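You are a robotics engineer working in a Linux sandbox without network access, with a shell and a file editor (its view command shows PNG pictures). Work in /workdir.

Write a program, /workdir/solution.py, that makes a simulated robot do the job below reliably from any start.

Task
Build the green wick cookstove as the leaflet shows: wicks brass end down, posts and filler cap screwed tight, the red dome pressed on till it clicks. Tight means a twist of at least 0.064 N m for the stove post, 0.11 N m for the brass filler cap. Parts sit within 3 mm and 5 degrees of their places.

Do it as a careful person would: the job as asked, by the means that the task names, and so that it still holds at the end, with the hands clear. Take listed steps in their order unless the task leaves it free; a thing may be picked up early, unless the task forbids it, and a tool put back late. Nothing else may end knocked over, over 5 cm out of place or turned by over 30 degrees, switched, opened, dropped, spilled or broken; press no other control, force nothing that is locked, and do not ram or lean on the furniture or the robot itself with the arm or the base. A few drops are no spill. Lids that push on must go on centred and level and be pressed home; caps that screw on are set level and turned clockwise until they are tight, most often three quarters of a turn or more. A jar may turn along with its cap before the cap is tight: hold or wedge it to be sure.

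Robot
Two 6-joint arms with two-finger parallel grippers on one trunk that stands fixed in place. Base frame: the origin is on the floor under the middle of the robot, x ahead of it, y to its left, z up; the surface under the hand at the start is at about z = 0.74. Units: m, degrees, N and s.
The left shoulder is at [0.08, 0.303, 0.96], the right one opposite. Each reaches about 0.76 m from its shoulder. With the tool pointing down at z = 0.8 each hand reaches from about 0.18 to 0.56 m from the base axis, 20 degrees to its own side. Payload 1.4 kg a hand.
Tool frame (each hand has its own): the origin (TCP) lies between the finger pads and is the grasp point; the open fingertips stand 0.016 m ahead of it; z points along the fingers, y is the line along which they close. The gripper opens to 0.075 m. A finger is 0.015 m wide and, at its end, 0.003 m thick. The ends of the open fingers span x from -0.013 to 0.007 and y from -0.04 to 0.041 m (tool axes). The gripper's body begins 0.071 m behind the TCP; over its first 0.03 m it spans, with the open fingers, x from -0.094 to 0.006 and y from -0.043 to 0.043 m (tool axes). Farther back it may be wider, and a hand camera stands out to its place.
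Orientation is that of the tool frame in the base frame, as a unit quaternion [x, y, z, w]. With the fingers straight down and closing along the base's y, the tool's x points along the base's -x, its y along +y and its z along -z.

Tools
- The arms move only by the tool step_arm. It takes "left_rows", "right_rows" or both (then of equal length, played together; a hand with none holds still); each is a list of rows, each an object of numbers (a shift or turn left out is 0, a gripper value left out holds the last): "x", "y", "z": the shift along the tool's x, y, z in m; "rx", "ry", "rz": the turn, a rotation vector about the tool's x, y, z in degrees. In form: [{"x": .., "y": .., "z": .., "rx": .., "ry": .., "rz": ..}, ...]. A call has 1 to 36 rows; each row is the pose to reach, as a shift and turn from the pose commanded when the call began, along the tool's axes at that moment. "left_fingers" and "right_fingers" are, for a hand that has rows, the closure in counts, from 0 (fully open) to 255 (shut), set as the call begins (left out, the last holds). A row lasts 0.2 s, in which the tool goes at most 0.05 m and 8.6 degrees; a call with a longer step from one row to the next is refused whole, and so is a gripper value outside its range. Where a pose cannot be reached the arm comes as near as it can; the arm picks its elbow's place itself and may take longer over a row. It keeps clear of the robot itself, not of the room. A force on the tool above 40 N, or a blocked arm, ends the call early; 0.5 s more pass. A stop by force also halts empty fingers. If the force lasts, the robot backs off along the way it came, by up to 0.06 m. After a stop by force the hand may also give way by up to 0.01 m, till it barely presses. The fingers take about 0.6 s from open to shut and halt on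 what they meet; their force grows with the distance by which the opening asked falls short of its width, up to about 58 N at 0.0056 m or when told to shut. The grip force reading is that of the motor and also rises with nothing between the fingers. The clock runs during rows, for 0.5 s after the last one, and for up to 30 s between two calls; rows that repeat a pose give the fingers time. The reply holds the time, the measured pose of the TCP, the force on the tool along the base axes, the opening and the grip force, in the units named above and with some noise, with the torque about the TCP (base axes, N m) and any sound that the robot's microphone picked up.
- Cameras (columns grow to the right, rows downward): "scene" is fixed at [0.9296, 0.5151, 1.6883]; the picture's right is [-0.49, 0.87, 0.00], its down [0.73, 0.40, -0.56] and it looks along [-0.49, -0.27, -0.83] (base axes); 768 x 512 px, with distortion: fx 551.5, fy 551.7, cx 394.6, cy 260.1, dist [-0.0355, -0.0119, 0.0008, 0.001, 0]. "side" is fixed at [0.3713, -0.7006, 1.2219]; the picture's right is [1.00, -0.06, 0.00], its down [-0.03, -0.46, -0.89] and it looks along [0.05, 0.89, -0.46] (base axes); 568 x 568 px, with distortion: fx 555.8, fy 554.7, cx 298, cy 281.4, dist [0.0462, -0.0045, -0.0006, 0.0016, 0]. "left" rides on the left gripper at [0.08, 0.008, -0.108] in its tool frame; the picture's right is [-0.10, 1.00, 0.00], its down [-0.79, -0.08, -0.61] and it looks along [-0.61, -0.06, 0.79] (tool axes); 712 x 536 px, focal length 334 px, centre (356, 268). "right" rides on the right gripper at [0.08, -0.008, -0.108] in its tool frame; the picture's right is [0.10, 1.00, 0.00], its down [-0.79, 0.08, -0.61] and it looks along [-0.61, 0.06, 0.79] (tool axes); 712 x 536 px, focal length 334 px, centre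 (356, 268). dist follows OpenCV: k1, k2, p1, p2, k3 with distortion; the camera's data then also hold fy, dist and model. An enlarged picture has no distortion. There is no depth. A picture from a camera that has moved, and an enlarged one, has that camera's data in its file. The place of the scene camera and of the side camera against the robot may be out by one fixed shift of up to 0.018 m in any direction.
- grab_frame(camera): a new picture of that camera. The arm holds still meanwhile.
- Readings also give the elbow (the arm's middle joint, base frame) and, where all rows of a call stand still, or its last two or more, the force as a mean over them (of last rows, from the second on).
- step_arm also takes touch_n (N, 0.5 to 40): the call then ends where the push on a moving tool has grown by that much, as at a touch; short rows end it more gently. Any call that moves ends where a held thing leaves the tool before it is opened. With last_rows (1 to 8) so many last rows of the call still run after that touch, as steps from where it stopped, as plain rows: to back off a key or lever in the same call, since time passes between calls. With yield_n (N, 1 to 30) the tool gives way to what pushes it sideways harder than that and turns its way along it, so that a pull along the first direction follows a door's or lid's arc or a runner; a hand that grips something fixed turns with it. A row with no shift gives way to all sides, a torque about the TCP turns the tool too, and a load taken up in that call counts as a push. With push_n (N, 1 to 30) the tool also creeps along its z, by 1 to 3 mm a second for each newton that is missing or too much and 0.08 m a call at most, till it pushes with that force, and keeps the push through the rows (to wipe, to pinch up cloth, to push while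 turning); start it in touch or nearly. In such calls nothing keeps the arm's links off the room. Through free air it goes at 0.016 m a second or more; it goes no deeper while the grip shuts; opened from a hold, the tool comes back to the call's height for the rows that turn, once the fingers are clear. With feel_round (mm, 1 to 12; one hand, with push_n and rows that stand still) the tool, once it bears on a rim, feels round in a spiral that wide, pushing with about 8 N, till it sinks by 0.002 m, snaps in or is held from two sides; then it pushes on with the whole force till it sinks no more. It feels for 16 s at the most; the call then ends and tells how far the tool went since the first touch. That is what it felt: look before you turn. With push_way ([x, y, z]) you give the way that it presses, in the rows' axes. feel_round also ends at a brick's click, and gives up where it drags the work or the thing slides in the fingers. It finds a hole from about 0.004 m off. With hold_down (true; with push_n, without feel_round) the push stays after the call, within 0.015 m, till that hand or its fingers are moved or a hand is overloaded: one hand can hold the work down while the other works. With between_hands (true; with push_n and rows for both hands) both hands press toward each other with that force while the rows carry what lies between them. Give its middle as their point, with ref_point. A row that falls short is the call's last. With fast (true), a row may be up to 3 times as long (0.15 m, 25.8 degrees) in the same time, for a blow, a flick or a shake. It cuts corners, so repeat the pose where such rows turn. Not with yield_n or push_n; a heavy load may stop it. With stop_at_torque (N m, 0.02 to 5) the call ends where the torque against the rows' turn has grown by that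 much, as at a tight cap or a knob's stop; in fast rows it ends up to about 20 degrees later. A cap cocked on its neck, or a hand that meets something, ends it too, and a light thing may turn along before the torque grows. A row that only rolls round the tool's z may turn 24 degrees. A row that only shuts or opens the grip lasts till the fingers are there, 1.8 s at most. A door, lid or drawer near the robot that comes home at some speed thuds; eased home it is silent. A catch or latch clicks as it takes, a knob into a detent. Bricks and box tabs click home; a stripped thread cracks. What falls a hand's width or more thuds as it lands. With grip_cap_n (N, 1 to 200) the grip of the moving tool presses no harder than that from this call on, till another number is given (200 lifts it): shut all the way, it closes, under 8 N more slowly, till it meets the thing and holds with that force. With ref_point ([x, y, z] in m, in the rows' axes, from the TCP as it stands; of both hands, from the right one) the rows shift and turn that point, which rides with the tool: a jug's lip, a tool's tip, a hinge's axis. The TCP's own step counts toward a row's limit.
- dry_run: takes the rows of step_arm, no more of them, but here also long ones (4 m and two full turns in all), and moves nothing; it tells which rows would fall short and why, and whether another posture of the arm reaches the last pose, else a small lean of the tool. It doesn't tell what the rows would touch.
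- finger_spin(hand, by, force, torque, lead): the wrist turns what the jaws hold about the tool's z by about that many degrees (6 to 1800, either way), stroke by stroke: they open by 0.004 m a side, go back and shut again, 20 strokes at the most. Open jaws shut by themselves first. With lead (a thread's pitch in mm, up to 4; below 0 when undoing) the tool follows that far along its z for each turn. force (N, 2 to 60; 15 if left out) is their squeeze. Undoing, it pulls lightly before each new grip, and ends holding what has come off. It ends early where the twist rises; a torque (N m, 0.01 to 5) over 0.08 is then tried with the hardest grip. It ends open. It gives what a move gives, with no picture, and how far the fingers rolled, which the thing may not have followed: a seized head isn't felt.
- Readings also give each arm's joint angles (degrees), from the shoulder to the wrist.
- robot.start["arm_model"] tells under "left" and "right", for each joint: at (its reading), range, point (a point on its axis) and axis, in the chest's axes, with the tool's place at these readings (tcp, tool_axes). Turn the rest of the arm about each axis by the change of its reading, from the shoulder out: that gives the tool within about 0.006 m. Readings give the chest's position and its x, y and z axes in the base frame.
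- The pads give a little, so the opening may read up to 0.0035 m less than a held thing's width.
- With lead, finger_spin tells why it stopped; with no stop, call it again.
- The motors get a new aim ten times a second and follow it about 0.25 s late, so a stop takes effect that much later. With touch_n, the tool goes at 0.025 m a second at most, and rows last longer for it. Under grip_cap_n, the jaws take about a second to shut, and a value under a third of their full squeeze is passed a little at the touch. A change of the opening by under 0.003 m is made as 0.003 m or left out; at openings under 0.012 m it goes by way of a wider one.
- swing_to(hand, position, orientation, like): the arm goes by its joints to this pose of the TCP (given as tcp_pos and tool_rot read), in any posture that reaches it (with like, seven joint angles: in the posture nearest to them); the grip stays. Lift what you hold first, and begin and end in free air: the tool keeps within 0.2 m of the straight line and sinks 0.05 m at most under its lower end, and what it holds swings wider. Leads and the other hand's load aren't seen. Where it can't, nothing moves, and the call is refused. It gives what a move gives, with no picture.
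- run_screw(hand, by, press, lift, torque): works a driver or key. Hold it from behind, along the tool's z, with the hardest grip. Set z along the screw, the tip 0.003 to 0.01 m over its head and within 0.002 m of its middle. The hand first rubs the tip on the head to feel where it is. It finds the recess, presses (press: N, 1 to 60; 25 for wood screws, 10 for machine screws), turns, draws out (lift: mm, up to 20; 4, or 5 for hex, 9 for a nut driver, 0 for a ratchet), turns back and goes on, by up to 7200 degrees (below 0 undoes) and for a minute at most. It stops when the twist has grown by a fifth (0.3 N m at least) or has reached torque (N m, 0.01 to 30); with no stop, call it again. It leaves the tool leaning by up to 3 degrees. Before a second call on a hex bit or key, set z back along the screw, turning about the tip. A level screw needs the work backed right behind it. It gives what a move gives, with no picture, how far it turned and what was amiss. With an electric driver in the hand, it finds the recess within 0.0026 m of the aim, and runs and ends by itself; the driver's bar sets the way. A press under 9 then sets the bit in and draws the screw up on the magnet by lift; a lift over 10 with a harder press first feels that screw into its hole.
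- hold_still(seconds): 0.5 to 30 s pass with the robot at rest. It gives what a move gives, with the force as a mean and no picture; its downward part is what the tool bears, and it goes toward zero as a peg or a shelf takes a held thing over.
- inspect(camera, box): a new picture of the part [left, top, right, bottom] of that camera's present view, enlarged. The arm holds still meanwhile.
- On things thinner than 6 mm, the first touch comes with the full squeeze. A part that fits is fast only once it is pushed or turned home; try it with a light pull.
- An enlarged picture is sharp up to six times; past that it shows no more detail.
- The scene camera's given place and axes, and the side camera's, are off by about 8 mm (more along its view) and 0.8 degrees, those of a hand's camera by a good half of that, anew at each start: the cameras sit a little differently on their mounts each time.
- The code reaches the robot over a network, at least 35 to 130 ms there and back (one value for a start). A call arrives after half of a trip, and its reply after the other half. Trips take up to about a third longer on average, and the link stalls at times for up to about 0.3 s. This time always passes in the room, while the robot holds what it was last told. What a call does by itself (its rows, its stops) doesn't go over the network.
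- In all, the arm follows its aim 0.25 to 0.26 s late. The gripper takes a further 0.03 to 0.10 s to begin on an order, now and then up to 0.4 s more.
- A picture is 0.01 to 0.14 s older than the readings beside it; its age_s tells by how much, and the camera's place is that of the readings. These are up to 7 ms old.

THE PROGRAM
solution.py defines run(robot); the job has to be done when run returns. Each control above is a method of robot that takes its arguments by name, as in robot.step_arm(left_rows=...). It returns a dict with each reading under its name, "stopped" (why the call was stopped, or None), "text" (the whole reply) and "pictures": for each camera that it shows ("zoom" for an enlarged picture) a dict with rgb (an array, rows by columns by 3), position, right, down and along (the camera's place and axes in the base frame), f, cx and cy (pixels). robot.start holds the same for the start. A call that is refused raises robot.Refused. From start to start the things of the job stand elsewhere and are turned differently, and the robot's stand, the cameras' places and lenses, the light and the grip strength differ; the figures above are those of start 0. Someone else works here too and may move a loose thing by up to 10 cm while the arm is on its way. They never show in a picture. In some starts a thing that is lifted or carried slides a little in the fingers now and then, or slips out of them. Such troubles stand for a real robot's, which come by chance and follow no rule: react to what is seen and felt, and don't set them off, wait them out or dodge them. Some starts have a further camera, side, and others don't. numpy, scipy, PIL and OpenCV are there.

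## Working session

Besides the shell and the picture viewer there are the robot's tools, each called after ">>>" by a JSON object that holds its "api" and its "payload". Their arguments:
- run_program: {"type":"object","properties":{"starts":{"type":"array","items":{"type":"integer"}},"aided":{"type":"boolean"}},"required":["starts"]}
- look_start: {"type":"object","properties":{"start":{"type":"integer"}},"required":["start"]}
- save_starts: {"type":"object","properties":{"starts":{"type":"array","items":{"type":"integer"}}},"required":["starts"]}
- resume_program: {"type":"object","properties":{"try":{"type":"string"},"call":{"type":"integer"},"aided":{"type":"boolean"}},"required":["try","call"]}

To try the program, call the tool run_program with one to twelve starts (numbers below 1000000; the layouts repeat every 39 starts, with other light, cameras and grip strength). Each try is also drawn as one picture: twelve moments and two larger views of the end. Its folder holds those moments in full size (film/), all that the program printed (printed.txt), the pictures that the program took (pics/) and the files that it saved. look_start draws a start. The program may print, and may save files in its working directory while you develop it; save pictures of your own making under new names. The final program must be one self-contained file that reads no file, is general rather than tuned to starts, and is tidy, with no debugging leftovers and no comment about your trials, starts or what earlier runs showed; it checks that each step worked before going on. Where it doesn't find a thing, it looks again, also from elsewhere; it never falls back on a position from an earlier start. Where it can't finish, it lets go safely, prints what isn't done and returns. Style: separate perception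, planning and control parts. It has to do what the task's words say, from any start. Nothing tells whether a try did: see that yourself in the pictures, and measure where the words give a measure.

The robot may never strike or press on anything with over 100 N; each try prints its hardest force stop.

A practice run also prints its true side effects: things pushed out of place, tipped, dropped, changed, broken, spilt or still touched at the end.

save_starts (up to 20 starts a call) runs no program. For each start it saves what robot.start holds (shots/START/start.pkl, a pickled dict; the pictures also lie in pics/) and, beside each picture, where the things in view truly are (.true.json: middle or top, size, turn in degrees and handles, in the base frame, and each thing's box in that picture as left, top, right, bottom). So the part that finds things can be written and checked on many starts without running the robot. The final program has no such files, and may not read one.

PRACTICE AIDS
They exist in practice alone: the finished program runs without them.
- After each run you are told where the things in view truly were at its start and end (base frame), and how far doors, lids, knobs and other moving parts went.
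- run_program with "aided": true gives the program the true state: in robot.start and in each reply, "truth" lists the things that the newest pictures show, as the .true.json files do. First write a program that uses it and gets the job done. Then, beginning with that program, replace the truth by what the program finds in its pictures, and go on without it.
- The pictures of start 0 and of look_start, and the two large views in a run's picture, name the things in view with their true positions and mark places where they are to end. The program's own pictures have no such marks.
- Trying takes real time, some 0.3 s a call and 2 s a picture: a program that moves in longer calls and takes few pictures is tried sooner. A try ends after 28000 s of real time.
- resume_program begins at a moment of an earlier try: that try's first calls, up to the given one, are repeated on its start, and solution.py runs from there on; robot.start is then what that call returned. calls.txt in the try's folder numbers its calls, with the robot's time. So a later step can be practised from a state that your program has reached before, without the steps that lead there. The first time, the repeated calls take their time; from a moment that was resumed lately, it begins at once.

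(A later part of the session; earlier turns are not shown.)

View /workdir/v/m.png

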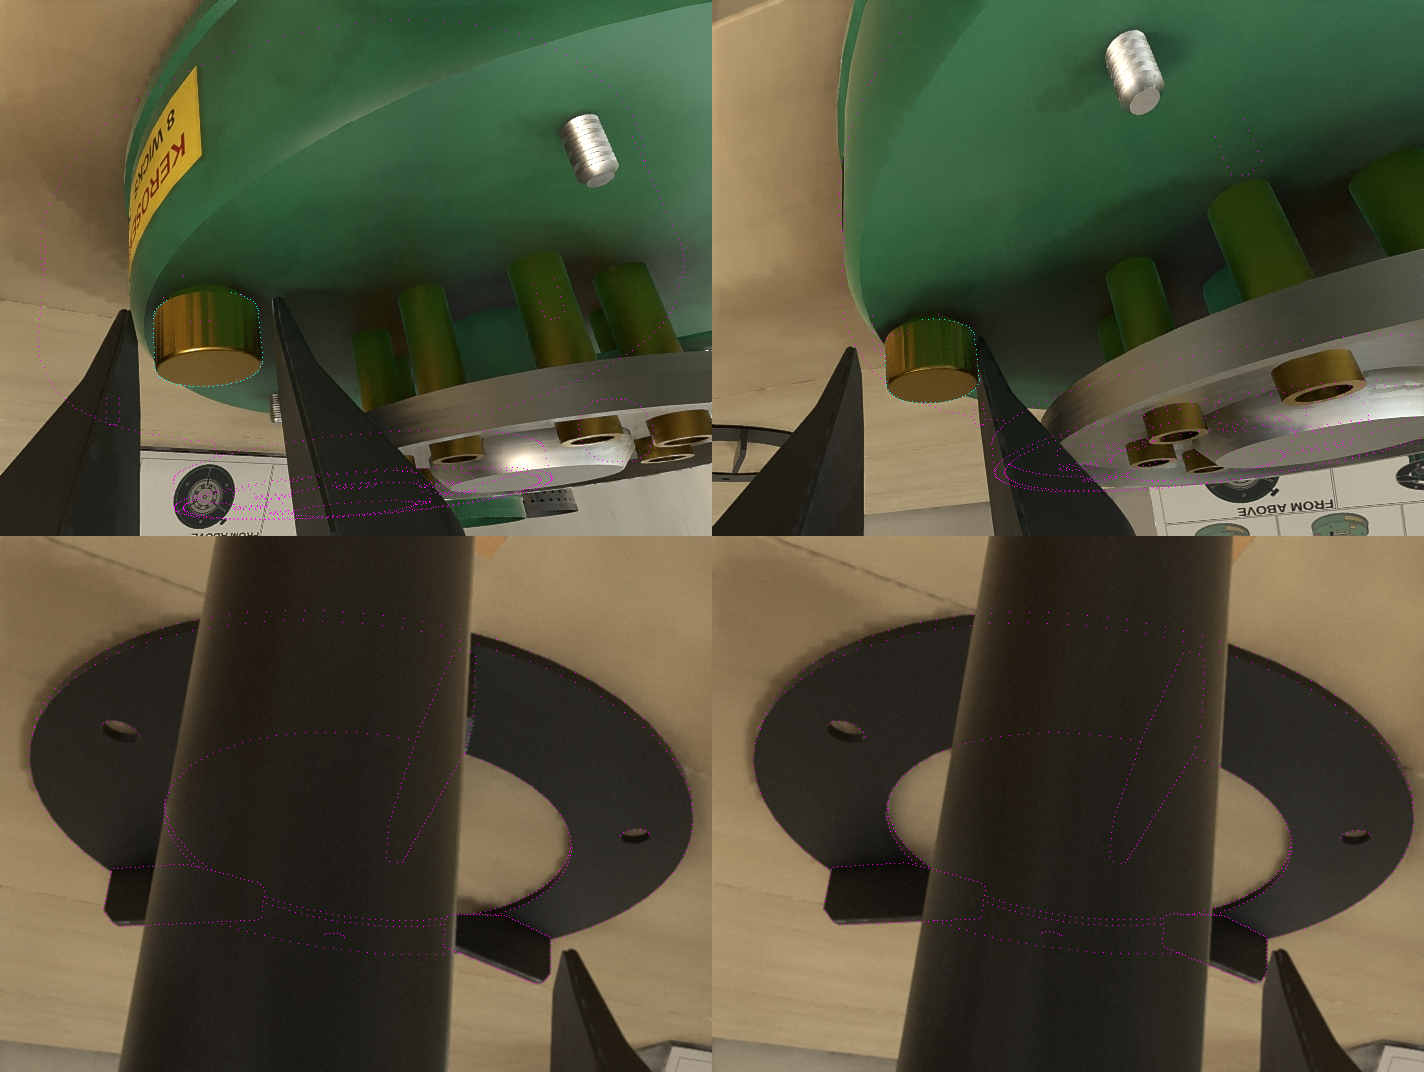

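```bash
cd /workdir && awk -F'[][ ]' '$2>=190 && $2<=262' runs/034_start70/dev.txt | cut -c1-200
```

```text
[190 76 501] drop 2.4 miss [ 0.19 -0.76 14.07  0.09  0.19] F [1.8 1.  0.6] w26.9  
[191 76 502] drop 2.4 miss [ 0.2  -0.14 12.56  0.35 -0.26] F [-2.8 -2.2 -0.9] w26.9  
[192 76 503] drop 2.4 miss [ 1.24  1.38 11.98  0.08 -0.25] F [ 0.7  0.1 -0.3] w26.9  
[193 76 505] drop 0.5 miss [ 0.1   1.07 10.59  0.08 -0.25] F [0.8 1.1 0.1] w26.9  
[194 76 507] drop 2.4 miss [-0.23  0.42  7.88  0.05 -0.22] F [0.6 0.7 0.1] w26.9  
[195 76 508] drop 4.9 miss [-0.22  0.76  4.07  0.2  -0.09] F [-0.9 -0.1  0.8] w26.9  
[196 76 510] drop 1.5 miss [ 0.2   0.3   4.    0.08 -0.25] F [1.2 0.7 5.5] w26.9  
[198 76 513] obs tank f581 score 0.63 n509 [ 0.74  0.44 -0.53 -0.08 -0.14 -0.18]
[198 76 513] obs tank f677 score 0.71 n787 [ 0.07 -1.02 -0.08 -0.06 -0.    0.28]
[198 77 513] obs filler cap f581 score 0.66 n54 [ 0.81  0.16 -0.71 -0.13 -0.37 -0.01]
[198 77 513] obs filler cap f677 score 0.84 n18 [-0.2   0.04 -0.18 -0.03  0.32  0.  ]
[198 77 513] on thread? miss [-0.13  0.19  4.4  -0.08 -0.34] F [1.2 0.7 5.5] w26.9  
[203 77 522] obs tank f1065 score 0.71 n65 [ 0.7   0.35  0.78  0.06 -0.06  0.42]
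[203 77 522] obs tank f1662 score 0.69 n317 [-0.02 -0.02 -0.22 -0.14 -0.01 -0.24]
[203 77 522] obs filler cap f1065 score 0.71 n128 [ 0.17  0.26  1.07  0.09  0.24 -0.01]
[203 77 522] obs filler cap f1662 score 0.74 n85 [ 0.31 -0.46 -0.45 -0.04 -0.01  0.05]
[203 77 522] SEATED filler cap True [0.38 4.36 0.31]
[203 78 522] TWIST filler cap left 29 0.02097341150176346 105.0
[206 78 533] obs tank f557 score 0.76 n764 [ 0.14 -0.63 -0.16 -0.12  0.03 -0.17]
[206 78 533] obs filler cap f557 score 0.87 n58 [ 0.08 -0.53 -0.13  0.08 -0.08  0.04]
[208 79 536] obs filler cap f1657 score 0.75 n208 [-0.74 -1.11 -0.5  -0.09  0.32 -0.13]
[211 79 538] at grip w37.4 F [ 0.  -0.4  0.7] T [ 0.01  0.04 -0.03] [-0.11  0.75  1.23 -0.03 -0.18  0.16]  
[214 79 550] turned 104 w26.9 F [ 1.1 -0.5  2.9] T [0.05 0.07 0.05] [-1.33  1.3  -2.03  0.43  0.43 -0.  ]  
[214 79 550] twists [0.05]
[216 79 553] obs tank f478 score 0.72 n472 [ 0.36  0.11 -0.4  -0.18 -0.1  -0.09]
[216 79 553] obs filler cap f478 score 0.79 n61 [ 0.23 -0.11 -0.42 -0.02 -0.13  0.01]
[216 79 553] screwed 104 [0.18 3.98 0.4 ]
[221 79 570] turned 26 w27.4 F [-1.4  1.9 -0.4] T [0.09 0.03 0.03] [-1.66  0.72 -1.83  0.06  0.53 -0.  ] stopped in row 5 (left hand): the torque grew by the amount asked; the commanded pose is now th
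[224 79 577] twists [0.06 0.05 0.05]
[226 80 579] obs tank f552 score 0.17 n553 [-2.88  0.21  0.58 -0.17  0.51 -0.09]
[226 80 579] obs filler cap f552 score 0.79 n58 [ 3.68  4.06  0.5   0.09 -0.38  0.42]
[226 80 579] screwed 149 [0.18 4.05 0.39]
[230 80 591] turned 73 w27.1 F [-1.4  0.8 -2.3] T [ 0.09 -0.05 -0.03] [-1.29  2.7  -2.14  0.11  0.43 -0.  ] stopped in row 11 (left hand): the torque grew by the amount asked; the commanded pose is no
[233 80 599] twists [0.01 0.48 0.52]
[235 80 602] obs tank f467 score 0.21 n481 [-6.61 -1.03 -4.96  0.21  1.02 -0.34]
[235 80 602] obs filler cap f467 score 0.85 n40 [ 2.31  6.91 -1.39  0.33  0.    0.37]
[235 80 602] screwed 240 [0.18 3.94 0.39]
[240 80 614] turned 49 w26.9 F [0.  0.8 4.7] T [-0.05  0.03  0.08] [-0.99  3.4  -0.77  0.93  0.28 -0.  ]  
[240 80 614] twists [0.08]
[242 81 618] obs tank f476 score 0.20 n513 [-3.24  2.61 -5.32  0.3   0.51 -0.42]
[242 81 618] obs filler cap f476 score 0.85 n44 [ 1.85  5.38 -1.04  0.27 -0.25  0.08]
[242 81 618] screwed 289 [0.18 3.73 0.37]
[247 81 631] turned 13 w27.4 F [-2.   2.4  0.6] T [-0.11 -0.05 -0.02] [-3.77  2.86 -0.28  0.48  1.07 -0.  ] stopped in row 4 (left hand): the torque grew by the amount asked; the commanded pose is now
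[250 81 637] twists [0.07 0.06 0.09]
[252 81 640] obs tank f586 score 0.16 n492 [ 3.07  0.02 -0.8  -0.38 -0.46  0.69]
[252 81 640] obs filler cap f586 score 0.81 n59 [ 0.96  7.45  0.06  0.23 -0.16 -0.28]
[252 81 640] screwed 320 [0.18 3.94 0.35]
[257 81 650] turned 76 w27.1 F [-1.1  1.3  0.4] T [ 0.03  0.01 -0.04] [-1.6   4.29 -0.72  0.68  0.19 -0.  ] stopped in row 12 (left hand): the torque grew by the amount asked; the commanded pose is no
[260 81 657] twists [0.06 0.55 0.53]
[262 82 659] obs tank f471 score 0.22 n412 [ 9.18  0.83  7.    0.61 -1.97  0.27]
[262 82 659] obs filler cap f471 score 0.87 n38 [ 4.18  7.1  -2.03  0.38 -0.21  0.42]
[262 82 659] screwed 414 [0.17 3.38 0.35]
```

```bash
cd /workdir && grep -n -E "TOW|FOUND|TROUBLE|STAGE|towed|gripped|STOPPED|PLAN|TWIST|exception" runs/034_start70/dev.txt | cut -c1-220 | grep -v wick; ls runs/034_start70 | head -30; cat runs/034_start70/printed.txt | tail -20
```

```text
22:[31 40 112] STAGE flame spreader [0.47 0.6 ]
23:[31 41 112] PLAN flame spreader left 0.12 16 -20
27:[41 41 149] gripped w13.0 F [-0.2 -1.   0.7] T [0.   0.04 0.03] [-0.51  0.23 -0.8  -0.1   0.19 -0.15]  
50:[61 45 196] TOW tank left [-76. -44.] 27 [(array([0.68, 0.15]), -12), (array([0.51, 0.15]), -31)]
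54:[70 46 216] gripped w5.0 F [-2.4  0.6 -0.3] T [-0.05 -0.07  0.02] [-0.12 -0.46 -0.12 -0.08  0.06  0.09]  
55:[71 46 223] towed w5.0 F [ 5.4 -0.9  0.3] T [0.   0.1  0.01] [ 9.35 -1.39 -0.22 -0.7  -1.66  1.  ]  
57:[76 48 234] FOUND AGAIN tank [525.59 155.11] [527.97 153.57]
58:[76 48 234] TOWED [7.56 8.56 0.   0.   0.   1.7 ] [0.53 0.16] -29
60:[76 56 242] STAGE red dome [ 0.51 -0.06]
61:[76 56 242] PLAN red dome right 2.08 36 30
65:[86 57 267] gripped w19.9 F [-0.6 -0.2  0. ] T [-0.01 -0.01 -0.03] [ 0.84  0.89  1.19  0.1  -0.16  0.09]  
83:[107 59 308] PLAN red dome left 2.62 28 -40
87:[116 60 324] gripped w19.4 F [-1.5  1.3 -1.1] T [-0.01  0.01 -0.01] [-0.93 -0.7   0.53 -0.   -0.05 -0.22]  
144:[166 72 446] PLAN filler cap right 0.9 28 30
148:[175 73 461] gripped w26.9 F [-0.6 -0.5  2.2] T [0.   0.04 0.01] [ 0.27  0.91 -0.58 -0.04 -0.06  0.06]  
179:[203 78 522] TWIST filler cap left 29 0.02097341150176346 105.0
260:[333 88 816] gripped w6.2 F [-1.  -0.4  0. ] T [-0.01  0.03  0.01] [ 0.42  0.02 -0.7   0.26  0.11 -0.13]  
267:[340 90 832] TROUBLE the tank has moved
298:[369 96 892] gripped w6.2 F [ 1.1  1.1 -0.1] T [-0.03  0.    0.  ] [ 0.16  0.14 -0.59  0.04 -0.1  -0.13]  
333:[401 101 960] gripped w6.2 F [0.2 0.  0.9] T [-0.03  0.01  0.  ] [-0.06  1.   -0.58  0.16 -0.07 -0.03]  
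365:[430 107 1022] gripped w6.2 F [ 0.8 -0.4  2.3] T [0.   0.04 0.  ] [ 0.05  0.03 -0.14 -0.02 -0.1  -0.01]  
397:[459 113 1081] gripped w6.2 F [ 0.9 -0.4  2.8] T [-0.03  0.01  0.03] [ 0.42  1.14 -1.36  0.22  0.01  0.19]  
428:[487 118 1137] gripped w6.2 F [-1.3 -0.8 -1. ] T [ 0.02 -0.02 -0.01] [ 0.15  0.99 -2.09 -0.09  0.2   0.24]  
460:[518 125 1212] gripped w6.2 F [1.  0.7 1.1] T [ 0.05  0.01 -0.01] [ 0.16 -0.56 -0.27  0.04  0.26 -0.18]  
495:[550 132 1274] gripped w6.5 F [-2.6 -0.3 -0.9] T [ 0.    0.   -0.02] [-0.03 -0.43 -1.91 -0.07 -0.05 -0.24]  
521:[570 138 1319] PLAN inner sleeve left 1.34 36 20
525:[580 139 1335] gripped w57.1 F [-2.  -1.6  0.1] T [ 0.   -0.01 -0.01] [ 1.56  0.96  2.21  0.4  -0.22 -0.1 ]  
553:[603 143 1372] PLAN flame spreader left 0.18 20 40
557:[612 144 1384] gripped w13.0 F [-1.3 -1.3 -0.4] T [ 0.02 -0.05 -0.01] [-0.8   0.71 -0.57  0.24 -0.06  0.15]  
589:[632 155 1421] STAGE outer sleeve [0.51 0.56]
590:[632 155 1422] PLAN outer sleeve left 9.46 68 40
594:[644 156 1441] gripped w2.9 F [1.5 0.5 1.3] T [-0.01  0.14  0.01] [-0.06  1.49  0.22  0.49 -0.13  0.03]  
614:[668 159 1476] PLAN outer sleeve left 0.57 24 20
618:[677 159 1487] gripped w1.2 F [-0.2 -0.1 -0.1] T [-0.02 -0.03 -0.02] [ 1.35  0.04 -0.29  0.19 -0.27 -0.22]  
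646:[701 164 1540] TOW pot ring right [81. 47.] 47 [(array([ 0.74, -0.2 ]), 108), (array([ 0.69, -0.15]), 109)]
650:[715 165 1558] gripped w4.6 F [ 1.1  1.  -0.4] T [-0.04 -0.1   0.  ] [ 0.93  0.23 -3.06  0.22 -0.38  0.36]  
651:[716 165 1561] towed w4.6 F [ 2.  -0.2  0.2] T [-0.04 -0.16 -0.08] [ 0.46 -0.33 -3.41  0.25 -0.16 -0.21]  
653:[722 165 1570] FOUND AGAIN pot ring [ 716.73 -119.65] [ 693.36 -150.86]
654:[722 165 1570] TOWED [ 21.39 -33.2    0.     0.     0.   143.43] [ 0.72 -0.12] -108
655:[722 166 1570] TOW pot ring right [ -0. -94.] 35 [(array([ 0.72, -0.12]), -108), (array([ 0.69, -0.11]), -105)]
659:[736 166 1586] gripped w4.6 F [-0.2 -1.   0.5] T [ 0.1  -0.11  0.  ] [-0.46  0.74  0.28 -0.06  0.17  0.2 ]  
660:[737 166 1589] towed w4.6 F [3.8 1.1 1.3] T [-0.06  0.26  0.  ] [ 1.64  0.23 -1.39  0.32 -0.51 -0.59]  
662:[743 167 1597] FOUND AGAIN pot ring [696.04 -78.52] [ 692.54 -116.14]
663:[743 167 1597] TOWED [-37.01  -1.62   0.     0.     0.    23.22] [ 0.7  -0.08] -82
664:[743 167 1597] TOW pot ring right [ -0. -94.] 35 [(array([ 0.7 , -0.08]), -82), (array([ 0.65, -0.04]), -114)]
666:[745 168 1601] TROUBLE the pot ring is not where it should be
668:[750 168 1608] FOUND AGAIN pot ring [696.35 -81.36] [696.04 -78.52]
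669:[750 169 1609] TOW pot ring right [-81.  47.] 35 [(array([ 0.7 , -0.08]), 38), (array([ 0.66, -0.04]), 6)]
671:[753 169 1613] TROUBLE the pot ring is not where it should be
673:[758 170 1621] FOUND AGAIN pot ring [696.71 -82.28] [696.35 -81.36]
674:[758 170 1621] TOW pot ring right [-81.  47.] 35 [(array([ 0.7 , -0.08]), 38), (array([ 0.66, -0.04]), 6)]
676:[761 171 1626] TROUBLE the pot ring is not where it should be
678:[766 171 1634] FOUND AGAIN pot ring [695.81 -80.87] [696.71 -82.28]
679:[766 171 1634] TOW pot ring right [-81.  47.] 35 [(array([ 0.7 , -0.08]), 38), (array([ 0.65, -0.04]), 6)]
681:[769 172 1638] TROUBLE the pot ring is not where it should be
683:[774 172 1646] FOUND AGAIN pot ring [696.89 -82.24] [695.81 -80.87]
684:[774 173 1646] TOW pot ring right [-81.  47.] 35 [(array([ 0.7 , -0.08]), 38), (array([ 0.66, -0.04]), 6)]
686:[776 173 1650] TROUBLE the pot ring is not where it should be
688:[781 174 1658] FOUND AGAIN pot ring [696.27 -82.56] [696.89 -82.24]
689:[781 174 1658] TOW pot ring right [-81.  47.] 35 [(array([ 0.7 , -0.08]), 38), (array([ 0.66, -0.05]), 9)]
calls.txt
ck_166.pkl
ck_31.pkl
ck_325.pkl
ck_361.pkl
ck_393.pkl
ck_422.pkl
ck_451.pkl
ck_479.pkl
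ck_510.pkl
ck_542.pkl
ck_570.pkl
ck_603.pkl
ck_632.pkl
ck_701.pkl
ck_76.pkl
dev.txt
film
film.png
log.pkl
pics
printed.txt
solution.py
start.pkl
Stopped because the pot ring is not where it should be. Not done: post, post, post, heat shield, pot ring
```

```bash
cd /workdir && cat src/planning.py src/staging.py src/room.py
```

```text
from room import *
from copy import copy


def turned(t, degrees):
    """The pose turned about its own upright axis."""
    return t @ pose(axes=rot_z(degrees))


def standing(t):
    """The pose set upright on the table."""
    return pose([t[0, 3], t[1, 3], TABLE], rot_z(bearing(t[:3, 0])))


class Grip:
    """How a part is taken (mm, N). Each spot is a point of the part that comes to lie at the pad's point, and the fingers'
    heading there. The part looks the same after any of the turns."""

    def __init__(self, spots, thickness, opening, force, pad=(0, 0, 0), turns=range(0, 360, 10)):
        self.spots, self.force, self.turns = spots, force, turns
        self.thickness, self.opening, self.pad = thickness * MM, opening * MM, np.array(pad) * MM

    def holds(self, lean):
        """The tool's poses in the part's axes."""
        return [pose(np.array(point) * MM - axes @ self.pad, axes) for *point, heading in self.spots for axes in [tool_axes(heading, lean)]]


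TIP, PAD, EDGE, CORNER = (1.5, 0, 10), (0, 0, 6), (5, 0, 6), (5, 0, 14)
GRIPS = {DOME: Grip([(0, 0, 11.5, 0)], 21, 34, 58, TIP),
         CAP: Grip([(0, 0, 11.5, 0)], 28.2, 37, 30, TIP),
         WICK: Grip([(0, 0, 62, 0)], 7.8, 20, 15, PAD),
         INNER: Grip([(0, 0, 57, 0)], 57.4, 70, 20, PAD),
         SPREADER: Grip([(0, 0, 21.5, 0)], 13.8, 28, 25, TIP),
         OUTER: Grip([(0, side * 46, 75, 0) for side in (1, -1)], 2.5, 14, 58, EDGE),
         POST: Grip([(0, 0, height, 0) for height in (100, 125)], 14, 26, 50),
         SHIELD: Grip([(0, side * 59.2, 90, 0) for side in (1, -1)], 2.5, 14, 58, EDGE),
         RING: Grip([(*polar(54, FINS[0]), 15, FINS[0] + way) for way in (0, 180)], 4.6, 22, 58, TIP, (0, 120, 240))}
# The ring's grip from outside, which leaves its other fins free for the other hand.
PASSING_GRIP = Grip(GRIPS[RING].spots[1:], 4.6, 22, 58, TIP, GRIPS[RING].turns)
# The spots by which heavy or far things are towed over the table.
HITCHES = {TANK: [Grip([(*at, 60.8, heading) for heading in range(0, 360, 15)], thickness, thickness + 14, 58, CORNER)
                  for at, thickness in [(NECK, 20.4), (PEG, 11.7)] + [(stud, 4.9) for stud in STUDS]],
           RING: [Grip([(*polar(94, fin), 15, fin + way)], 4.6, 26, 58, CORNER) for fin in FINS for way in (0, 156, 168, 180, 192, 204)]}


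class Seat:
    """A place for a part's foot, on a thing or on the table. Counted from there (mm), the part comes to rest at the height rest,
    meets the seat's mouth at the height depth and is free to go sideways at the height rise. It has that much play."""

    def __init__(self, parent, local, rest=0.0, depth=0.0, rise=30.0, play=2.0):
        self.parent, self.local = parent, local
        self.rest, self.depth, self.rise, self.play = np.array([rest, depth, rise, play]) * MM

    @property
    def pose(self):
        return self.local if self.parent is None else self.parent.pose @ self.local

    def shifted(self, by):
        """The same seat that far aside (mm)."""
        other = copy(self)
        other.local = self.local @ pose(np.r_[by, 0] * MM)
        return other

    def turn(self, t):
        """How far a part at pose t is turned against the seat."""
        return bearing((inv(self.pose) @ t)[:3, 0])

    def miss(self, t):
        """How far a part at pose t is off the axis and above the seat (m), and how much it tilts (degrees)."""
        d = inv(self.pose) @ t
        return np.hypot(*d[:2, 3]), d[2, 3], np.degrees(np.arccos(min(1.0, d[2, 2])))

    def takes(self, part):
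        """Whether the part stands in the seat, or on its thread. Any place on the table will do."""
        aside, height, tilt = self.miss(part.pose)
        highest = (self.depth + self.rest) / 2 - MM if part.model in THREADS else 2.2 * MM
        return self.parent is None or aside < 2.7 * MM and -2.2 * MM < height < highest and tilt < 4


# For each part in the leaflet's order: its places on the tank, their height, and rest, depth, rise and play of its seats.
ASSEMBLY = {DOME: ([PEG], 55.3, (3.0, 9, 26, 0.3)),
            CAP: ([NECK], 55.5, (4.0, 11.7, 30, 0.3)),
            WICK: (TUBES, 55, (0, 46, 66, 0.3)),
            INNER: ([(0, 0)], 95, (0, 30, 48, 1.5)),
            SPREADER: ([(0, 0)], 152, (0, 8, 26, 1.5)),
            OUTER: ([(0, 0)], 95, (0, 30, 98, 1.5)),
            POST: (STUDS, 55.3, (2.6, 11.7, 31, 0.3)),
            SHIELD: ([(0, 0)], 95, (0, 6, 128, 1.0)),
            RING: ([(0, 0)], 197.3, (0, 14, 32, 1.0))}
# For the parts that are screwed on: the twist that counts as tight (N m) and about how far they turn till then (degrees).
THREADS = {CAP: (0.11, 750), POST: (0.064, 1100)}


def seats_on(tank, model):
    places, height, measures = ASSEMBLY[model]
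    return [Seat(tank, pose(np.r_[at, height] * MM), *measures) for at in places]


class Reach:
    """Judges where one arm can hold things, among what stands in the room. Costs are infinite for what cannot be done."""
    BEST_LEAN = 17

    def __init__(self, tool, room):
        self.tool, self.kin, self.room = tool, tool.kin, room

    def strain(self, t, rise):
        """The cost of the arm's posture at t and that much above it."""
        mover = Mover(self.tool, 0)
        slack = min(mover.stretch(t), mover.stretch(raised(t, rise)))
        if slack < 0.003:
            return np.inf
        q = self.kin.inverse(t)[0]
        return (0.012 / slack) ** 2 / 4 + (q[5] / 55) ** 2 + (q[4] / 40) ** 2

    def crowding(self, t, rise, opening):
        """The cost of what stands near the hand at t and on its way up from there, and of what blocks its camera's view."""
        mover = Mover(self.tool, opening)
        if mover.clearance(self.room, t) < 0.5 * MM:
            return np.inf
        least = min(mover.clearance(self.room, raised(t, h)) for h in np.arange(0.005, rise + 0.02, 0.02))
        sightline = np.c_[np.linspace(apply(t, CAMERA) + 0.015 * UP, t[:3, 3], 12)[:-3], np.zeros(9)]
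        return np.inf if least < 1.5 * MM else (4 * MM / least) ** 2 + 1.5 * (self.room.clearance(sightline) < 0.004)

    def best(self, poses, rise, opening):
        """The least cost among the poses, and that pose."""
        best = np.inf, None
        for strain, t in sorted(((self.strain(t, rise), t) for t in poses), key=lambda option: option[0]):
            if strain >= best[0]:
                break
            best = min(best, (strain + self.crowding(t, rise, opening), t), key=lambda option: option[0])
        return best

    def at(self, part, hold, grip, rise):
        """The least cost of having that hold on a part at that pose, and the tool's pose."""
        return self.best([turned(part, turn) @ hold for turn in grip.turns], rise, grip.opening)

    def carry(self, grip, stations):
        """The cheapest hold that serves at all stations (a part's pose and the rise from it): the cost and the tool's poses."""
        best = np.inf, None
        for lean in sorted(range(0, 80, 4), key=lambda lean: abs(lean - self.BEST_LEAN)):
            for hold in grip.holds(lean):
                cost, poses = ((lean - self.BEST_LEAN) / 18) ** 2, []
                for part, rise in stations:
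                    more, t = self.at(part, hold, grip, rise) if cost < best[0] else (np.inf, None)
                    cost, poses = cost + more, poses + [t]
                best = min(best, (cost, poses), key=lambda option: option[0])
        return best

    def meeting(self, other, part, seat):
        """Where this arm best passes the part that it holds to the other arm, which is to bring it to the seat: the part's pose
        there and the other arm's hold, or None."""
        grip, options = GRIPS[part.model], []
        holds = [(cost + lean / 40, turned(np.eye(4), turn) @ hold) for lean in (20, 28, 36, 48) for hold in grip.holds(lean)
                 for cost in [other.at(seat.pose, hold, grip, seat.rise)[0]] if cost < np.inf for turn in grip.turns]
        for x, y, z, turn in itertools.product((0.36, 0.42, 0.48), (-0.12, -0.04, 0.04), (0.12, 0.19, 0.26), range(0, 360, 20)):
            place = pose([x, y, TABLE + z], rot_z(turn))
            cost = self.strain(place @ inv(part.local), 0.05) + 3 * z - 3 * x
            if cost < 1 and self.room.clearance(carry_balls(place, skin(part.model))) > 0.025:
                options += [(cost + more + other.strain(place @ hold, 0.07), place, hold) for more, hold in holds]
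        for cost, place, hold in sorted(options, key=lambda option: option[0]):
            mine, its = place @ inv(part.local), place @ hold
            if cost < np.inf and self.crowding(mine, 0.05, grip.opening) + other.crowding(its, 0.07, 0.05) < 0.3:
                beside = Room([arm_bulks(self.kin, mine, grip.opening)])
                if min(Mover(other.tool, 0.05).clearance(beside, raised(its, height)) for height in (0, 0.07)) > 0.005:
                    return place, hold
        return None

    def grasps(self, part, grip):
        """The holds that can be had on a thing as it stands, each with its cost."""
        options = [(((lean - self.BEST_LEAN) / 18) ** 2 + self.strain(part @ hold, 0.03), hold) for lean in range(11, 72, 4) for hold in grip.holds(lean)]
        return [(cost, hold) for strain, hold in options if strain < np.inf
                for cost in [strain + self.crowding(part @ hold, 0.03, grip.opening) / 4] if cost < np.inf]

    def stroke(self, part, hold, opening, most=120):
        """The widest turn about a standing part's axis that the hold allows: the turns at its start and at its clockwise end."""
        turns = np.arange(-120, 121, 5) + wrap(bearing(part[:3, 3] - self.kin.base) + 90 - bearing((part @ hold)[:3, 1]))
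        free = [self.strain(t, 0.005) < 5 and self.crowding(t, 0, opening) < 2 for turn in turns for t in [turned(part, turn) @ hold]]
        runs = [list(run) for ok, run in itertools.groupby(range(len(turns)), free.__getitem__) if ok]
        run = turns[max(runs, key=len)] if runs else turns[:1]
        spare = max(0, run[-1] - run[0] - most) / 2
        return run[-1] - spare, run[0] + spare

    def twist(self, part, grip):
        """The best hold for screwing a standing part: its cost, the hold, and the turns at the start and the end of a stroke."""
        options = [(1.8 * lean + end - start, hold, start, end) for lean in range(14, 56, 5) for hold in grip.holds(lean)
                   for start, end in [self.stroke(part, hold, grip.opening)]]
        return min(options, key=lambda option: option[0] + 1e3 * (option[2] - option[3] < 20))
from planning import *

SHOULDERS = np.array([Kinematics(side).base[:2] for side in ('left', 'right')])


def lean_for(points, height, spare=0.015):
    """How far each of the two hands must lean to get over these points (x, y) at that height above the table, with stretch to spare."""
    kin, leans = Kinematics('left'), np.arange(0, 73, 4)
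    out, _, down = np.array([tool_axes(0, lean) @ [kin.CRANK, 0, kin.WRIST + kin.HAND] for lean in leans]).T
    span = kin.UPPER + np.hypot(kin.FORE, kin.FORE_SIDE) - spare
    reach = kin.SHOULDER + out + np.sqrt(span ** 2 - (TABLE + height - down - kin.base[2]) ** 2)
    distance = np.linalg.norm(np.reshape(points, (-1, 2)) - SHOULDERS[:, None], axis=2)
    return np.interp(distance, reach, leans) + 300 * np.maximum(distance - reach[-1], 0)


def awkwardness(lean):
    return (np.maximum(lean - Reach.BEST_LEAN, 0) / 18) ** 2


def grip_height(model):
    return GRIPS[model].spots[0][2] * MM


def floor_balls(points, radius):
    return np.c_[points, np.full(len(points), TABLE + MM), np.full(len(points), radius)]


def spoke(at, turns):
    """The point at (mm) of a thing, counted from its middle, when the thing has these turns."""
    return polar(np.hypot(*at) * MM, bearing(at) + turns).T


class Tow:
    """A pull on a standing thing: the grip, the thing's poses on the way and the small parts that it would run over."""

    def __init__(self, grip, poses, swept):
        self.grip, self.poses, self.swept = grip, poses, swept
        self.side = self.hold = None


class Layout:
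    """Plans how to bring things to where the arms reach them well, on the stretch of table on which they were found."""
    SMALL = (DOME, CAP, SPREADER)
    DRAG_RADIUS = 0.075
    WAYS, LENGTHS = np.arange(0, 360, 10), np.arange(0, 0.301, 0.01)

    def __init__(self, things):
        self.things = things
        points = np.concatenate([outline(thing)[:, :2] for thing in things])
        self.edges = ConvexHull(np.r_[points, np.c_[np.full(len(points), points[:, 0].min()), points[:, 1]]]).equations
        self.grid = np.array(list(itertools.product(*(np.arange(low, high, 0.02) for low, high in zip(points.min(axis=0), points.max(axis=0))))))

    def inset(self, points):
        """How far the points lie inside the known table."""
        return -(points @ self.edges[:, :2].T + self.edges[:, 2]).max(axis=1)

    def bulks(self, apart):
        return np.concatenate([TRUNK] + [bulks_at(o.model, o.pose) for o in self.things if not any(map(o.rides_on, apart))])

    def tank_effort(self, middles, turns):
        """How awkward the whole job is with the tank at these places."""
        total = 3 * (np.maximum(0.11 - self.inset(middles), 0) / 0.05) ** 2 + (np.maximum(0.42 - middles[:, 0], 0) / 0.02) ** 2
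        total += (np.maximum(0.02 - self.inset(middles + spoke(PEG, turns)), 0) / 0.01) ** 2
        for model, (places, height, (_, _, rise, _)) in ASSEMBLY.items():
            part = next(o for o in self.things if o.model is model)
            taking = awkwardness(lean_for(part.pose[:2, 3], grip_height(model) + 0.05)) * (model not in self.SMALL)
            for at in places:
                points, level = middles + spoke(at, turns), height * MM + grip_height(model)
                behind = 0
                if model in (DOME, CAP):
                    rays = points - SHOULDERS[:, None]
                    behind = 40 * ramp(np.sum(rays * (points - middles), axis=2) / np.linalg.norm(rays, axis=2), 0.035, 0.09)
                putting = awkwardness(lean_for(points, level + rise * MM) + behind * (model is DOME) / 4)
                cost = np.minimum(np.maximum(taking, putting), putting + (5 if model is RING else 2)).min(axis=0)
                if model is RING:
                    cost += cost ** 2 / 3
                if model in THREADS:
                    cost += awkwardness(lean_for(points, level, 0.04) + behind).min(axis=0)
                total += cost / np.sqrt(len(places))
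        return total

    def ring_effort(self, middles, turns):
        return 3 * awkwardness(lean_for(middles, grip_height(RING), 0.05)).min(axis=0) + (np.maximum(0.1 - self.inset(middles), 0) / 0.02) ** 2

    def trails(self, thing, at):
        """The middles and turns that a thing takes as its point at is pulled each way over each length. It follows like a trailer."""
        radius, turn = np.hypot(*at) * MM, bearing(thing.pose[:3, 0])
        skew = wrap(bearing(at) + turn - self.WAYS)[:, None]
< truncated lines 276-289 >
...balls)
        if thing.model is TANK:
            gap = np.minimum(gap, gaps(bulks, floor_balls(middles + spoke(KNOB, turns), 0.014) + [0, 0, 0.07, 0]))
        allowed = steady & ~ever(gap < np.minimum(0.012, gap[0] - 0.002 + 0.15 * np.tile(self.LENGTHS, shape[0]))) & (self.inset(middles) > 0.06)
        swept = {o: ever(gaps(bulks_at(o.model, o.pose), balls) < 0.02) for o in small}
        cost = effort(middles, turns)
        cost += 0.3 * sum(swept.values()) + 0.002 * np.abs(turns - turns[0]) - cost[0]
        for k in np.flatnonzero(allowed & (cost < -0.6)):
            steps = range(k - k % shape[1], k + 1)
            yield cost[k], lambda k=k, steps=steps: Tow(grip, [pose([*middles[i], TABLE], rot_z(turns[i])) for i in steps], [o for o in small if swept[o][k]])

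    def tow(self, thing, reaches):
        """The tow that helps most, with the arm's side and its hold, or None. Reaches tells each side's reach without some things."""
        effort = self.tank_effort if thing.model is TANK else self.ring_effort
        small = [o for o in self.things if o.model in self.SMALL]
        options = []
        for grip in HITCHES[thing.model]:
            holds = sorted(((cost, side, hold) for side, reach in reaches(small).items() for cost, hold in reach.grasps(thing.pose, grip)), key=lambda option: option[0])
            options += [(cost + 0.2 * holds[0][0], make, holds) for cost, make in self.offers(thing, grip, effort) if holds]
        for _, make, holds in sorted(options, key=lambda option: option[0])[:400]:
            tow = make()
            around = reaches([thing] + tow.swept)
            rated = ((cost + around[side].strain(tow.poses[-1] @ hold, 0.03), side, hold) for cost, side, hold in holds)
            for cost, side, hold in sorted(rated, key=lambda option: option[0])[:6]:
                costs = (around[side].strain(t @ hold, 0) + around[side].crowding(t @ hold, 0.03, tow.grip.opening) for t in tow.poses[::-4] + tow.poses)
                if cost < holds[0][0] + 3 and np.inf not in costs:
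                    tow.side, tow.hold = side, hold
                    return tow
        return None

    def spots(self, part, goal, rise, trail=()):
        """Free places on the table for a part, off the tank's trail, best first for bringing it there and later on to the goal."""
        model, grid = part.model, self.grid
        level = grip_height(model)
        gap = gaps(np.concatenate([self.bulks([part])] + [bulks_at(TANK, t) for t in trail]), floor_balls(grid, model.radius))
        here, there = (awkwardness(lean_for(points, level + 0.04)) for points in (part.pose[:2, 3], grid))
        last = awkwardness(lean_for(goal[:2, 3], goal[2, 3] - TABLE + level + rise))
        cost = np.maximum(here, there).min(axis=0) + np.maximum(there, last).min(axis=0) + (0.025 / np.maximum(gap, MM)) ** 2
        cost += np.linalg.norm(grid - part.pose[:2, 3], axis=1) + 30 * np.maximum(0.36 - grid[:, 0], 0)
        free = np.flatnonzero((gap > 0.02) & (self.inset(grid) > model.radius + 0.005))
        return [Seat(None, pose([*grid[k], TABLE])) for k in free[np.argsort(cost[free])][:24:3]]
from finding import *
import itertools


def balls_along(corners, radius, gap):
    """Balls (x, y, z, radius) along a chain of corners, all in mm."""
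    corners = np.array(corners, float)
    points = [np.linspace(a, b, int(np.linalg.norm(b - a) / gap) + 2) for a, b in zip(corners, corners[1:])]
    return np.c_[np.concatenate(points), np.full(sum(map(len, points)), radius)] * MM


@lru_cache(maxsize=None)
def finger_balls(width):
    """Balls that outline the fingers, in the tool's axes, for an opening in whole mm."""
    chains = [([(7, 0, -13), (7, 0, 16), (-5, 0, 16), (-15, 0, 6), (-28, 0, -13)], 3), ([(7, 6.5, -13), (7, 2, 16), (-5, 2, 16), (-28, 4, -13)], 3),
              ([(7, 0, -13), (7, 0, -66)], 7), ([(7, 6.5, -13), (7, 16, -35), (7, 34, -66)], 7),
              ([(-28, 2, -13), (-36, 2, -25), (-80, 5, -66)], 7), ([(-10, 6, -13), (-20, 13, -35), (-45, 28, -66)], 7)]
    one = np.concatenate([balls_along(corners, 0, gap) for corners, gap in chains]) + [0, width * MM / 2, 0, 0]
    return np.r_[one, one * [1, -1, 1, 1]]


def body_balls():
    """Balls that outline the gripper's rail, motor and camera, in the tool's axes."""
    chains = [balls_along([(-2, -62, z), (-2, 62, z), (-86, 45, z), (-86, -45, z), (-2, -62, z)], 9, 12) for z in (-74, -93)]
    chains += [balls_along([(-44, 0, -95), (-44, 0, -170)], 34, 20), balls_along([(-10, 0, -128), (80, 0, -128)], 12, 14)]
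    return np.concatenate(chains + [balls_along([(90, -8, -121), (90, 8, -121)], 24, 20)])


BODY_BALLS = body_balls()
TRUNK = [bulk(0, 820, 895, (35, 0), half=(125, 425)), bulk(45, 895, 1800, (-40, 0))] + [bulk(62, 895, 1020, (60, y)) for y in (-300, 300)]


def carry_balls(t, balls):
    return np.c_[apply(t, balls[:, :3]), balls[:, 3]]


@lru_cache(maxsize=None)
def skin(model):
    """Balls that outline a thing, in its own axes."""
    rings = []
    for x, y, half_x, half_y, _, radius, low, high, turn in model.bulks:
        count = 4 * int(radius / 0.0064 + 1)
        around = np.array([polar(1, a) for a in (np.arange(count) + 0.5) * 360 / count])
        outline = (around * radius + np.sign(around) * (half_x, half_y)) @ rot([0, 0, turn])[:2, :2].T + (x, y)
        rings += [np.c_[outline, np.full(len(outline), z), np.zeros(len(outline))] for z in np.linspace(low, high, int((high - low) / 0.02) + 2)]
    return np.concatenate(rings)


def outline(thing):
    return apply(thing.pose, skin(thing.model)[:, :3])


def arm_balls(kin, t, width):
    """Balls that outline the hand, the wrist and the forearm when the tool is at t."""
    elbow, pitch, yaw = kin.frames(kin.inverse(t)[0])[0][2:5]
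    links = np.r_[np.linspace(elbow, pitch, 7), np.linspace(pitch, yaw, 3)]
    return np.r_[carry_balls(t, np.r_[finger_balls(int(np.ceil(width / MM))), BODY_BALLS]), np.c_[links, np.full(len(links), 0.045)]]


def arm_bulks(kin, t, width):
    """The room that is left to an arm: some way round it, and all above it."""
    return np.array([bulk(17 + 1.3 * r, z - r - 30, 2e3, (x, y)) for x, y, z, r in arm_balls(kin, t, width)[::5] / MM])


def bulks_at(model, t):
    """The room that a thing takes when it stands upright at pose t."""
    bulks = model.bulks.copy()
    bulks[:, :2] = apply(t, np.c_[bulks[:, :2], np.zeros(len(bulks))])[:, :2]
    bulks[:, 6:8] += t[2, 3]
    bulks[:, 8] += np.radians(bearing(t[:3, 0]))
    return bulks


def gaps(bulks, balls):
    """The distance from each ball to the nearest of the bulks."""
    x, y, half_x, half_y, bore, radius, floor, top, turn = bulks.T[:, :, None]
    dx, dy, c, s = balls[:, 0] - x, balls[:, 1] - y, np.cos(turn), np.sin(turn)
    out = np.hypot(np.maximum(np.abs(c * dx + s * dy) - half_x, 0), np.maximum(np.abs(c * dy - s * dx) - half_y, 0))
    side, over = np.maximum(out - radius, bore - out), np.maximum(floor - balls[:, 2], balls[:, 2] - top)
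    distance = np.hypot(np.maximum(side, 0), np.maximum(over, 0)) + np.minimum(np.maximum(side, over), 0)
    return distance.min(axis=0, initial=1.0) - balls[:, 3]


class Room:
    """The table and whatever stands on it."""
    FAR = 0.05

    def __init__(self, many):
        self.bulks = np.concatenate([np.zeros((0, 9))] + list(many))
        self.extent = np.hypot(self.bulks[:, 2], self.bulks[:, 3]) + self.bulks[:, 5]

    def plus(self, *many):
        return Room([self.bulks, *many])

    def clearance(self, balls, table=True):
        low, high = (balls[:, :3] - balls[:, 3:]).min(axis=0) - self.FAR, (balls[:, :3] + balls[:, 3:]).max(axis=0) + self.FAR
        near = np.all((self.bulks[:, :2] + self.extent[:, None] > low[:2]) & (self.bulks[:, :2] - self.extent[:, None] < high[:2]), axis=1)
        least = min(self.FAR, low[2] + self.FAR - TABLE) if table else self.FAR
        bulks = self.bulks[near & (self.bulks[:, 7] > low[2])]
        return gaps(bulks, balls[balls[:, 2] - balls[:, 3] < bulks[:, 7].max(initial=0) + self.FAR]).min(initial=least)


class Mover:
    """An arm as the planner sees it: its opening and the balls of what it carries, in the tool's axes."""
    CRUISE = 0.125

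    def __init__(self, tool, width, load=None):
        self.tool, self.kin, self.width, self.load = tool, tool.kin, width, load

    def stretch(self, t, margin=3.0):
        """How much more the arm could stretch at this pose (m); below 0 where it cannot take the pose."""
        (q, slack), camera = self.kin.inverse(t), apply(t, CAMERA)
        clear_of_trunk = np.linalg.norm((camera - self.kin.base)[:2]) > 0.1 + margin / 100 and camera[0] > 0.09 + margin / 50
        if slack < 0 or not clear_of_trunk:
            return -1.0
        read, read_slack = self.kin.inverse(pose(-self.tool.shift) @ t)
        read -= self.tool.lasting
        inside = np.all(np.minimum(q + 2, read) > self.kin.LOW + margin) and np.all(np.maximum(q - 2, read) < self.kin.HIGH - margin)
        return slack - 1.6 * max(0.0, slack - read_slack) if inside and abs(q[0]) < 100 and q[2] < 150 else -1.0

    def clearance(self, room, t):
        least = room.clearance(arm_balls(self.kin, t, self.width))
        return least if self.load is None else min(least, room.clearance(carry_balls(t, self.load)))

    def passes(self, room, poses, gap, slack=0.001):
        return all(self.stretch(t) > slack for t in poses) and all(self.clearance(room, t) > gap for t in poses)

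    def sweep(self, a, b):
        """Poses from a to b that swing round the shoulder."""
        spoke_a, spoke_b = a[:3, 3] - self.kin.base, b[:3, 3] - self.kin.base
        about = lambda degrees: pose(self.kin.base) @ pose(axes=rot_z(degrees)) @ pose(-self.kin.base)
        swing = wrap(bearing(spoke_b) - bearing(spoke_a))
        back = about(-swing) @ b
        count = int(max(np.linalg.norm(spoke_b - spoke_a) / 0.02, np.degrees(np.linalg.norm(offset(a, back)[3:])) / 5)) + 1
        return [about(swing * share) @ blend(a, back, share) for share in np.arange(1, count + 1) / count]

    def drawn_in(self, t, height, pull):
        """The pose lifted to that height and drawn toward the shoulder, at least by pull and as far as reach demands."""
        inward = unit((self.kin.base - t[:3, 3]) * [1, 1, 0])
        poses = [pose(inward * d) @ raised(t, max(0.0, height - t[2, 3])) for d in pull + np.arange(0, 0.2, 0.01)]
        t = next((p for p in poses if self.kin.inverse(p)[1] > 0.008 + max(0.0, 1.6 * inward @ self.tool.shift)), poses[0])
        bent = max(0.0, self.tool.reading(t)[3] - 78) * (self.load is None)
        return t @ pose(axes=rot([0, -np.radians(bent), 0]))

    def column(self, t, height):
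        """The highest pose within reach straight above t, up to that height."""
        rises = itertools.takewhile(lambda h: self.stretch(raised(t, h), 1.0) > 0.003, np.arange(0.005, height - t[2, 3], 0.005))
        return raised(t, max(rises, default=0.0))

    def way_out(self, room, t, height):
        """Poses that lead the open fingers up to that height, and backward as far as reach demands and the room allows."""
        back, poses = pose(0.01 * unit(t[:3, 0] * [1, 1, 0])), [self.column(t, height)]
        while poses[-1][2, 3] < height - 0.008 and len(poses) < 8 and self.passes(room, [back @ poses[-1]], 3 * MM):
            poses.append(self.column(back @ poses[-1], height))
        return poses

    def through(self, stops):
        return [t for a, b in zip(stops, stops[1:]) if not np.allclose(a, b) for t in self.sweep(a, b)] or stops[-1:]

    def detour(self, start, goal, free):
        """Grows trees of random moves from both ends till a free move joins them. Returns the poses on that way, or None."""
        random, trees = np.random.default_rng(0), ([[start]], [[goal]])
        for k in range(900):
            near, far = trees[k % 2], trees[1 - k % 2]
            path = near[random.integers(len(near))]
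            shift, (turn, nod) = random.normal([0, 0, 0.015], 0.04), random.normal(0, [14, 0.12])
            t = pose(path[-1][:3, 3] + shift, rot_z(turn) @ path[-1][:3, :3] @ rot([0, nod, 0]))
            if free(self.sweep(path[-1], t)):
                near.append(path + [t])
                other = min(far, key=lambda p: np.linalg.norm((p[-1] - t)[:3, 3]))
                if free(self.sweep(t, other[-1])):
                    rest, stops = (near[-1] + other[::-1])[::-1 if k % 2 else 1][1:], [start]
                    while rest:
                        far = next((i for i in range(len(rest) - 1, 0, -1) if free(self.sweep(stops[-1], rest[i]))), 0)
                        stops, rest = stops + [rest[far]], rest[far + 1:]
                    return self.through(stops)
        return None

    def route(self, room, start, goal, wander=False):
        """Poses that lead from start to goal clear of everything, or None: up, across and down, or else by any detour."""
        ends = [(t[:3, 3], self.clearance(room, t)) for t in (start, goal)]
        if ends[1][1] <= 0 or self.stretch(goal, 0) <= 0:
            return None

        def free(poses, gap):
            needed = lambda t: min(gap, *(least - 0.001 + 0.1 * np.linalg.norm(t[:3, 3] - at) for at, least in ends))
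            return all(self.stretch(t, 0) > 0 for t in poses) and all(self.clearance(room, t) >= needed(t) for t in poses)

        if wander:
            return self.detour(start, goal, lambda poses: free(poses, 0.005))
        heights = min(start[2, 3], goal[2, 3]) + np.arange(0, 0.32, 0.03)
        if np.linalg.norm((goal - start)[:2, 3]) > 0.06:
            cruise = TABLE + self.CRUISE + (0 if self.load is None else -np.min(self.load[:, :3] @ goal[2, :3]))
            heights = sorted(heights, key=lambda h: h - cruise if h > cruise else 1 + cruise - h)
        for gap, pull, height in itertools.product((0.015, 0.007), (0.0, 0.06, 0.14), heights):
            poses = self.through([start, self.column(start, height), self.drawn_in(start, height, pull),
                                  self.drawn_in(goal, height, pull), self.column(goal, height), goal])
            if free(poses, gap):
                return poses
        return None

    def vantages(self, room, point, distance, lean=25, veer=0):
        """Tool poses whose camera shows the point in front of the fingers, those nearest to the wish first."""
        toward = bearing(point - self.kin.base)
        wishes = itertools.product(distance * np.array([1, 1.2, 1.45, 1.8, 2.3]), range(-5, 66, 10), range(-90, 91, 15), (20, 12, 28))
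        cost = lambda w: abs(np.log(w[0] / distance)) * 3 + abs(w[1] - lean) / 25 + abs(w[2] - veer) / 35 + abs(w[3] - 20) / 12
        for far, leaning, veering, early in sorted(wishes, key=cost):
            axes = tool_axes(toward + veering, leaning)
            ray = tool_axes(toward + veering, leaning + CAMERA_PITCH - early)[:, 2]
            t = pose(point - far * ray - axes @ CAMERA, axes)
            if self.passes(room, [t], 0.025, 0.006):
                yield t
```

```bash
cd /workdir && sed -n 640,668p runs/034_start70/dev.txt | cut -c1-200; ls runs/034_start70/film; sed -n 700,745p runs/034_start70/calls.txt | cut -c1-150
```

```text
[701 163 1540] obs tank f644 score 0.81 n200 [-0.27 -0.58  0.6  -0.13 -0.03  0.18]
[701 163 1540] obs tank f1201 score 0.63 n314 [ 0.29  0.27 -0.01  0.1   0.04 -0.13]
[701 164 1540] obs outer sleeve f644 score 0.71 n392 [ 1.16  0.07 -0.5  -0.44  0.22  0.  ]
[701 164 1540] obs outer sleeve f1201 score 0.74 n408 [-1.06  5.01 -0.81  0.13 -0.22  0.  ]
[701 164 1540] SEATED outer sleeve True [ 0.96 -0.22  0.36]
CHECKPOINT post 701
[701 164 1540] TOW pot ring right [81. 47.] 47 [(array([ 0.74, -0.2 ]), 108), (array([ 0.69, -0.15]), 109)]
[705 164 1549] obs pot ring f650 score 0.74 n721 [-0.96  0.31 -3.21  0.73  0.29 -0.48]
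[708 165 1552] obs pot ring f646 score 0.74 n684 [ 1.1   0.42 -0.53  0.08  0.02  0.04]
[714 165 1557] at grip w25.9 F [ 1.1  0.1 -0.5] T [-0.02 -0.01  0.  ] [ 0.23 -0.74 -0.49 -0.13 -0.09 -0.2 ]  
[715 165 1558] gripped w4.6 F [ 1.1  1.  -0.4] T [-0.04 -0.1   0.  ] [ 0.93  0.23 -3.06  0.22 -0.38  0.36]  
[716 165 1561] towed w4.6 F [ 2.  -0.2  0.2] T [-0.04 -0.16 -0.08] [ 0.46 -0.33 -3.41  0.25 -0.16 -0.21]  
[722 165 1570] search pot ring 0.70 0.82 (717 -120)
[722 165 1570] FOUND AGAIN pot ring [ 716.73 -119.65] [ 693.36 -150.86]
[722 165 1570] TOWED [ 21.39 -33.2    0.     0.     0.   143.43] [ 0.72 -0.12] -108
[722 166 1570] TOW pot ring right [ -0. -94.] 35 [(array([ 0.72, -0.12]), -108), (array([ 0.69, -0.11]), -105)]
[725 166 1575] obs pot ring f691 score 0.74 n714 [ 0.58  0.82 -2.98 -0.25 -0.5  -0.38]
[728 166 1579] obs pot ring f648 score 0.74 n622 [-0.09 -0.74 -0.56 -0.04 -0.06  0.02]
[735 166 1584] at grip w25.7 F [2.  0.7 0.5] T [-0.04  0.01 -0.01] [-1.03 -0.25 -0.85 -0.17  0.   -0.01]  
[736 166 1586] gripped w4.6 F [-0.2 -1.   0.5] T [ 0.1  -0.11  0.  ] [-0.46  0.74  0.28 -0.06  0.17  0.2 ]  
[737 166 1589] towed w4.6 F [3.8 1.1 1.3] T [-0.06  0.26  0.  ] [ 1.64  0.23 -1.39  0.32 -0.51 -0.59]  
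[743 167 1597] search pot ring 0.68 0.80 (696 -79)
[743 167 1597] FOUND AGAIN pot ring [696.04 -78.52] [ 692.54 -116.14]
[743 167 1597] TOWED [-37.01  -1.62   0.     0.     0.    23.22] [ 0.7  -0.08] -82
[743 167 1597] TOW pot ring right [ -0. -94.] 35 [(array([ 0.7 , -0.08]), -82), (array([ 0.65, -0.04]), -114)]
[745 168 1601] obs pot ring f724 score 0.34 n629 [-1.16 -0.2  -3.24 -0.38 -0.24 -0.07]
[745 168 1601] TROUBLE the pot ring is not where it should be
[750 168 1608] search pot ring 0.69 0.82 (696 -81)
[750 168 1608] FOUND AGAIN pot ring [696.35 -81.36] [696.04 -78.52]
00_0s.png
01_36s.png
02_99s.png
03_125s.png
04_171s.png
05_250s.png
06_311s.png
07_429s.png
08_530s.png
09_653s.png
10_897s.png
11_980s.png
700 871.6 s inspect
701 871.7 s inspect
702 876.2 s step_arm
703 879.4 s step_arm
704 880.8 s step_arm
705 881.0 s inspect
706 882.9 s step_arm
707 884.3 s step_arm
708 884.3 s inspect
709 885.2 s step_arm
710 886.0 s step_arm
711 886.8 s step_arm
712 887.5 s step_arm
713 888.3 s step_arm
714 889.1 s step_arm
715 890.6 s step_arm
716 892.8 s step_arm
717 893.8 s step_arm
718 894.7 s step_arm
719 896.6 s step_arm
720 898.4 s step_arm
721 899.8 s step_arm
722 899.8 s grab_frame
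723 903.4 s step_arm
724 904.8 s step_arm
725 904.8 s inspect
726 906.7 s step_arm
727 908.1 s step_arm
728 908.1 s inspect
729 909.0 s step_arm
730 909.8 s step_arm
731 910.6 s step_arm
732 911.5 s step_arm
733 912.2 s step_arm
734 913.0 s step_arm
735 913.8 s step_arm
736 915.3 s step_arm
737 916.7 s step_arm
738 917.7 s step_arm
739 918.8 s step_arm
740 920.6 s step_arm
741 922.0 s step_arm
742 923.4 s step_arm
743 923.4 s grab_frame
744 925.6 s step_arm
745 925.7 s inspect
```

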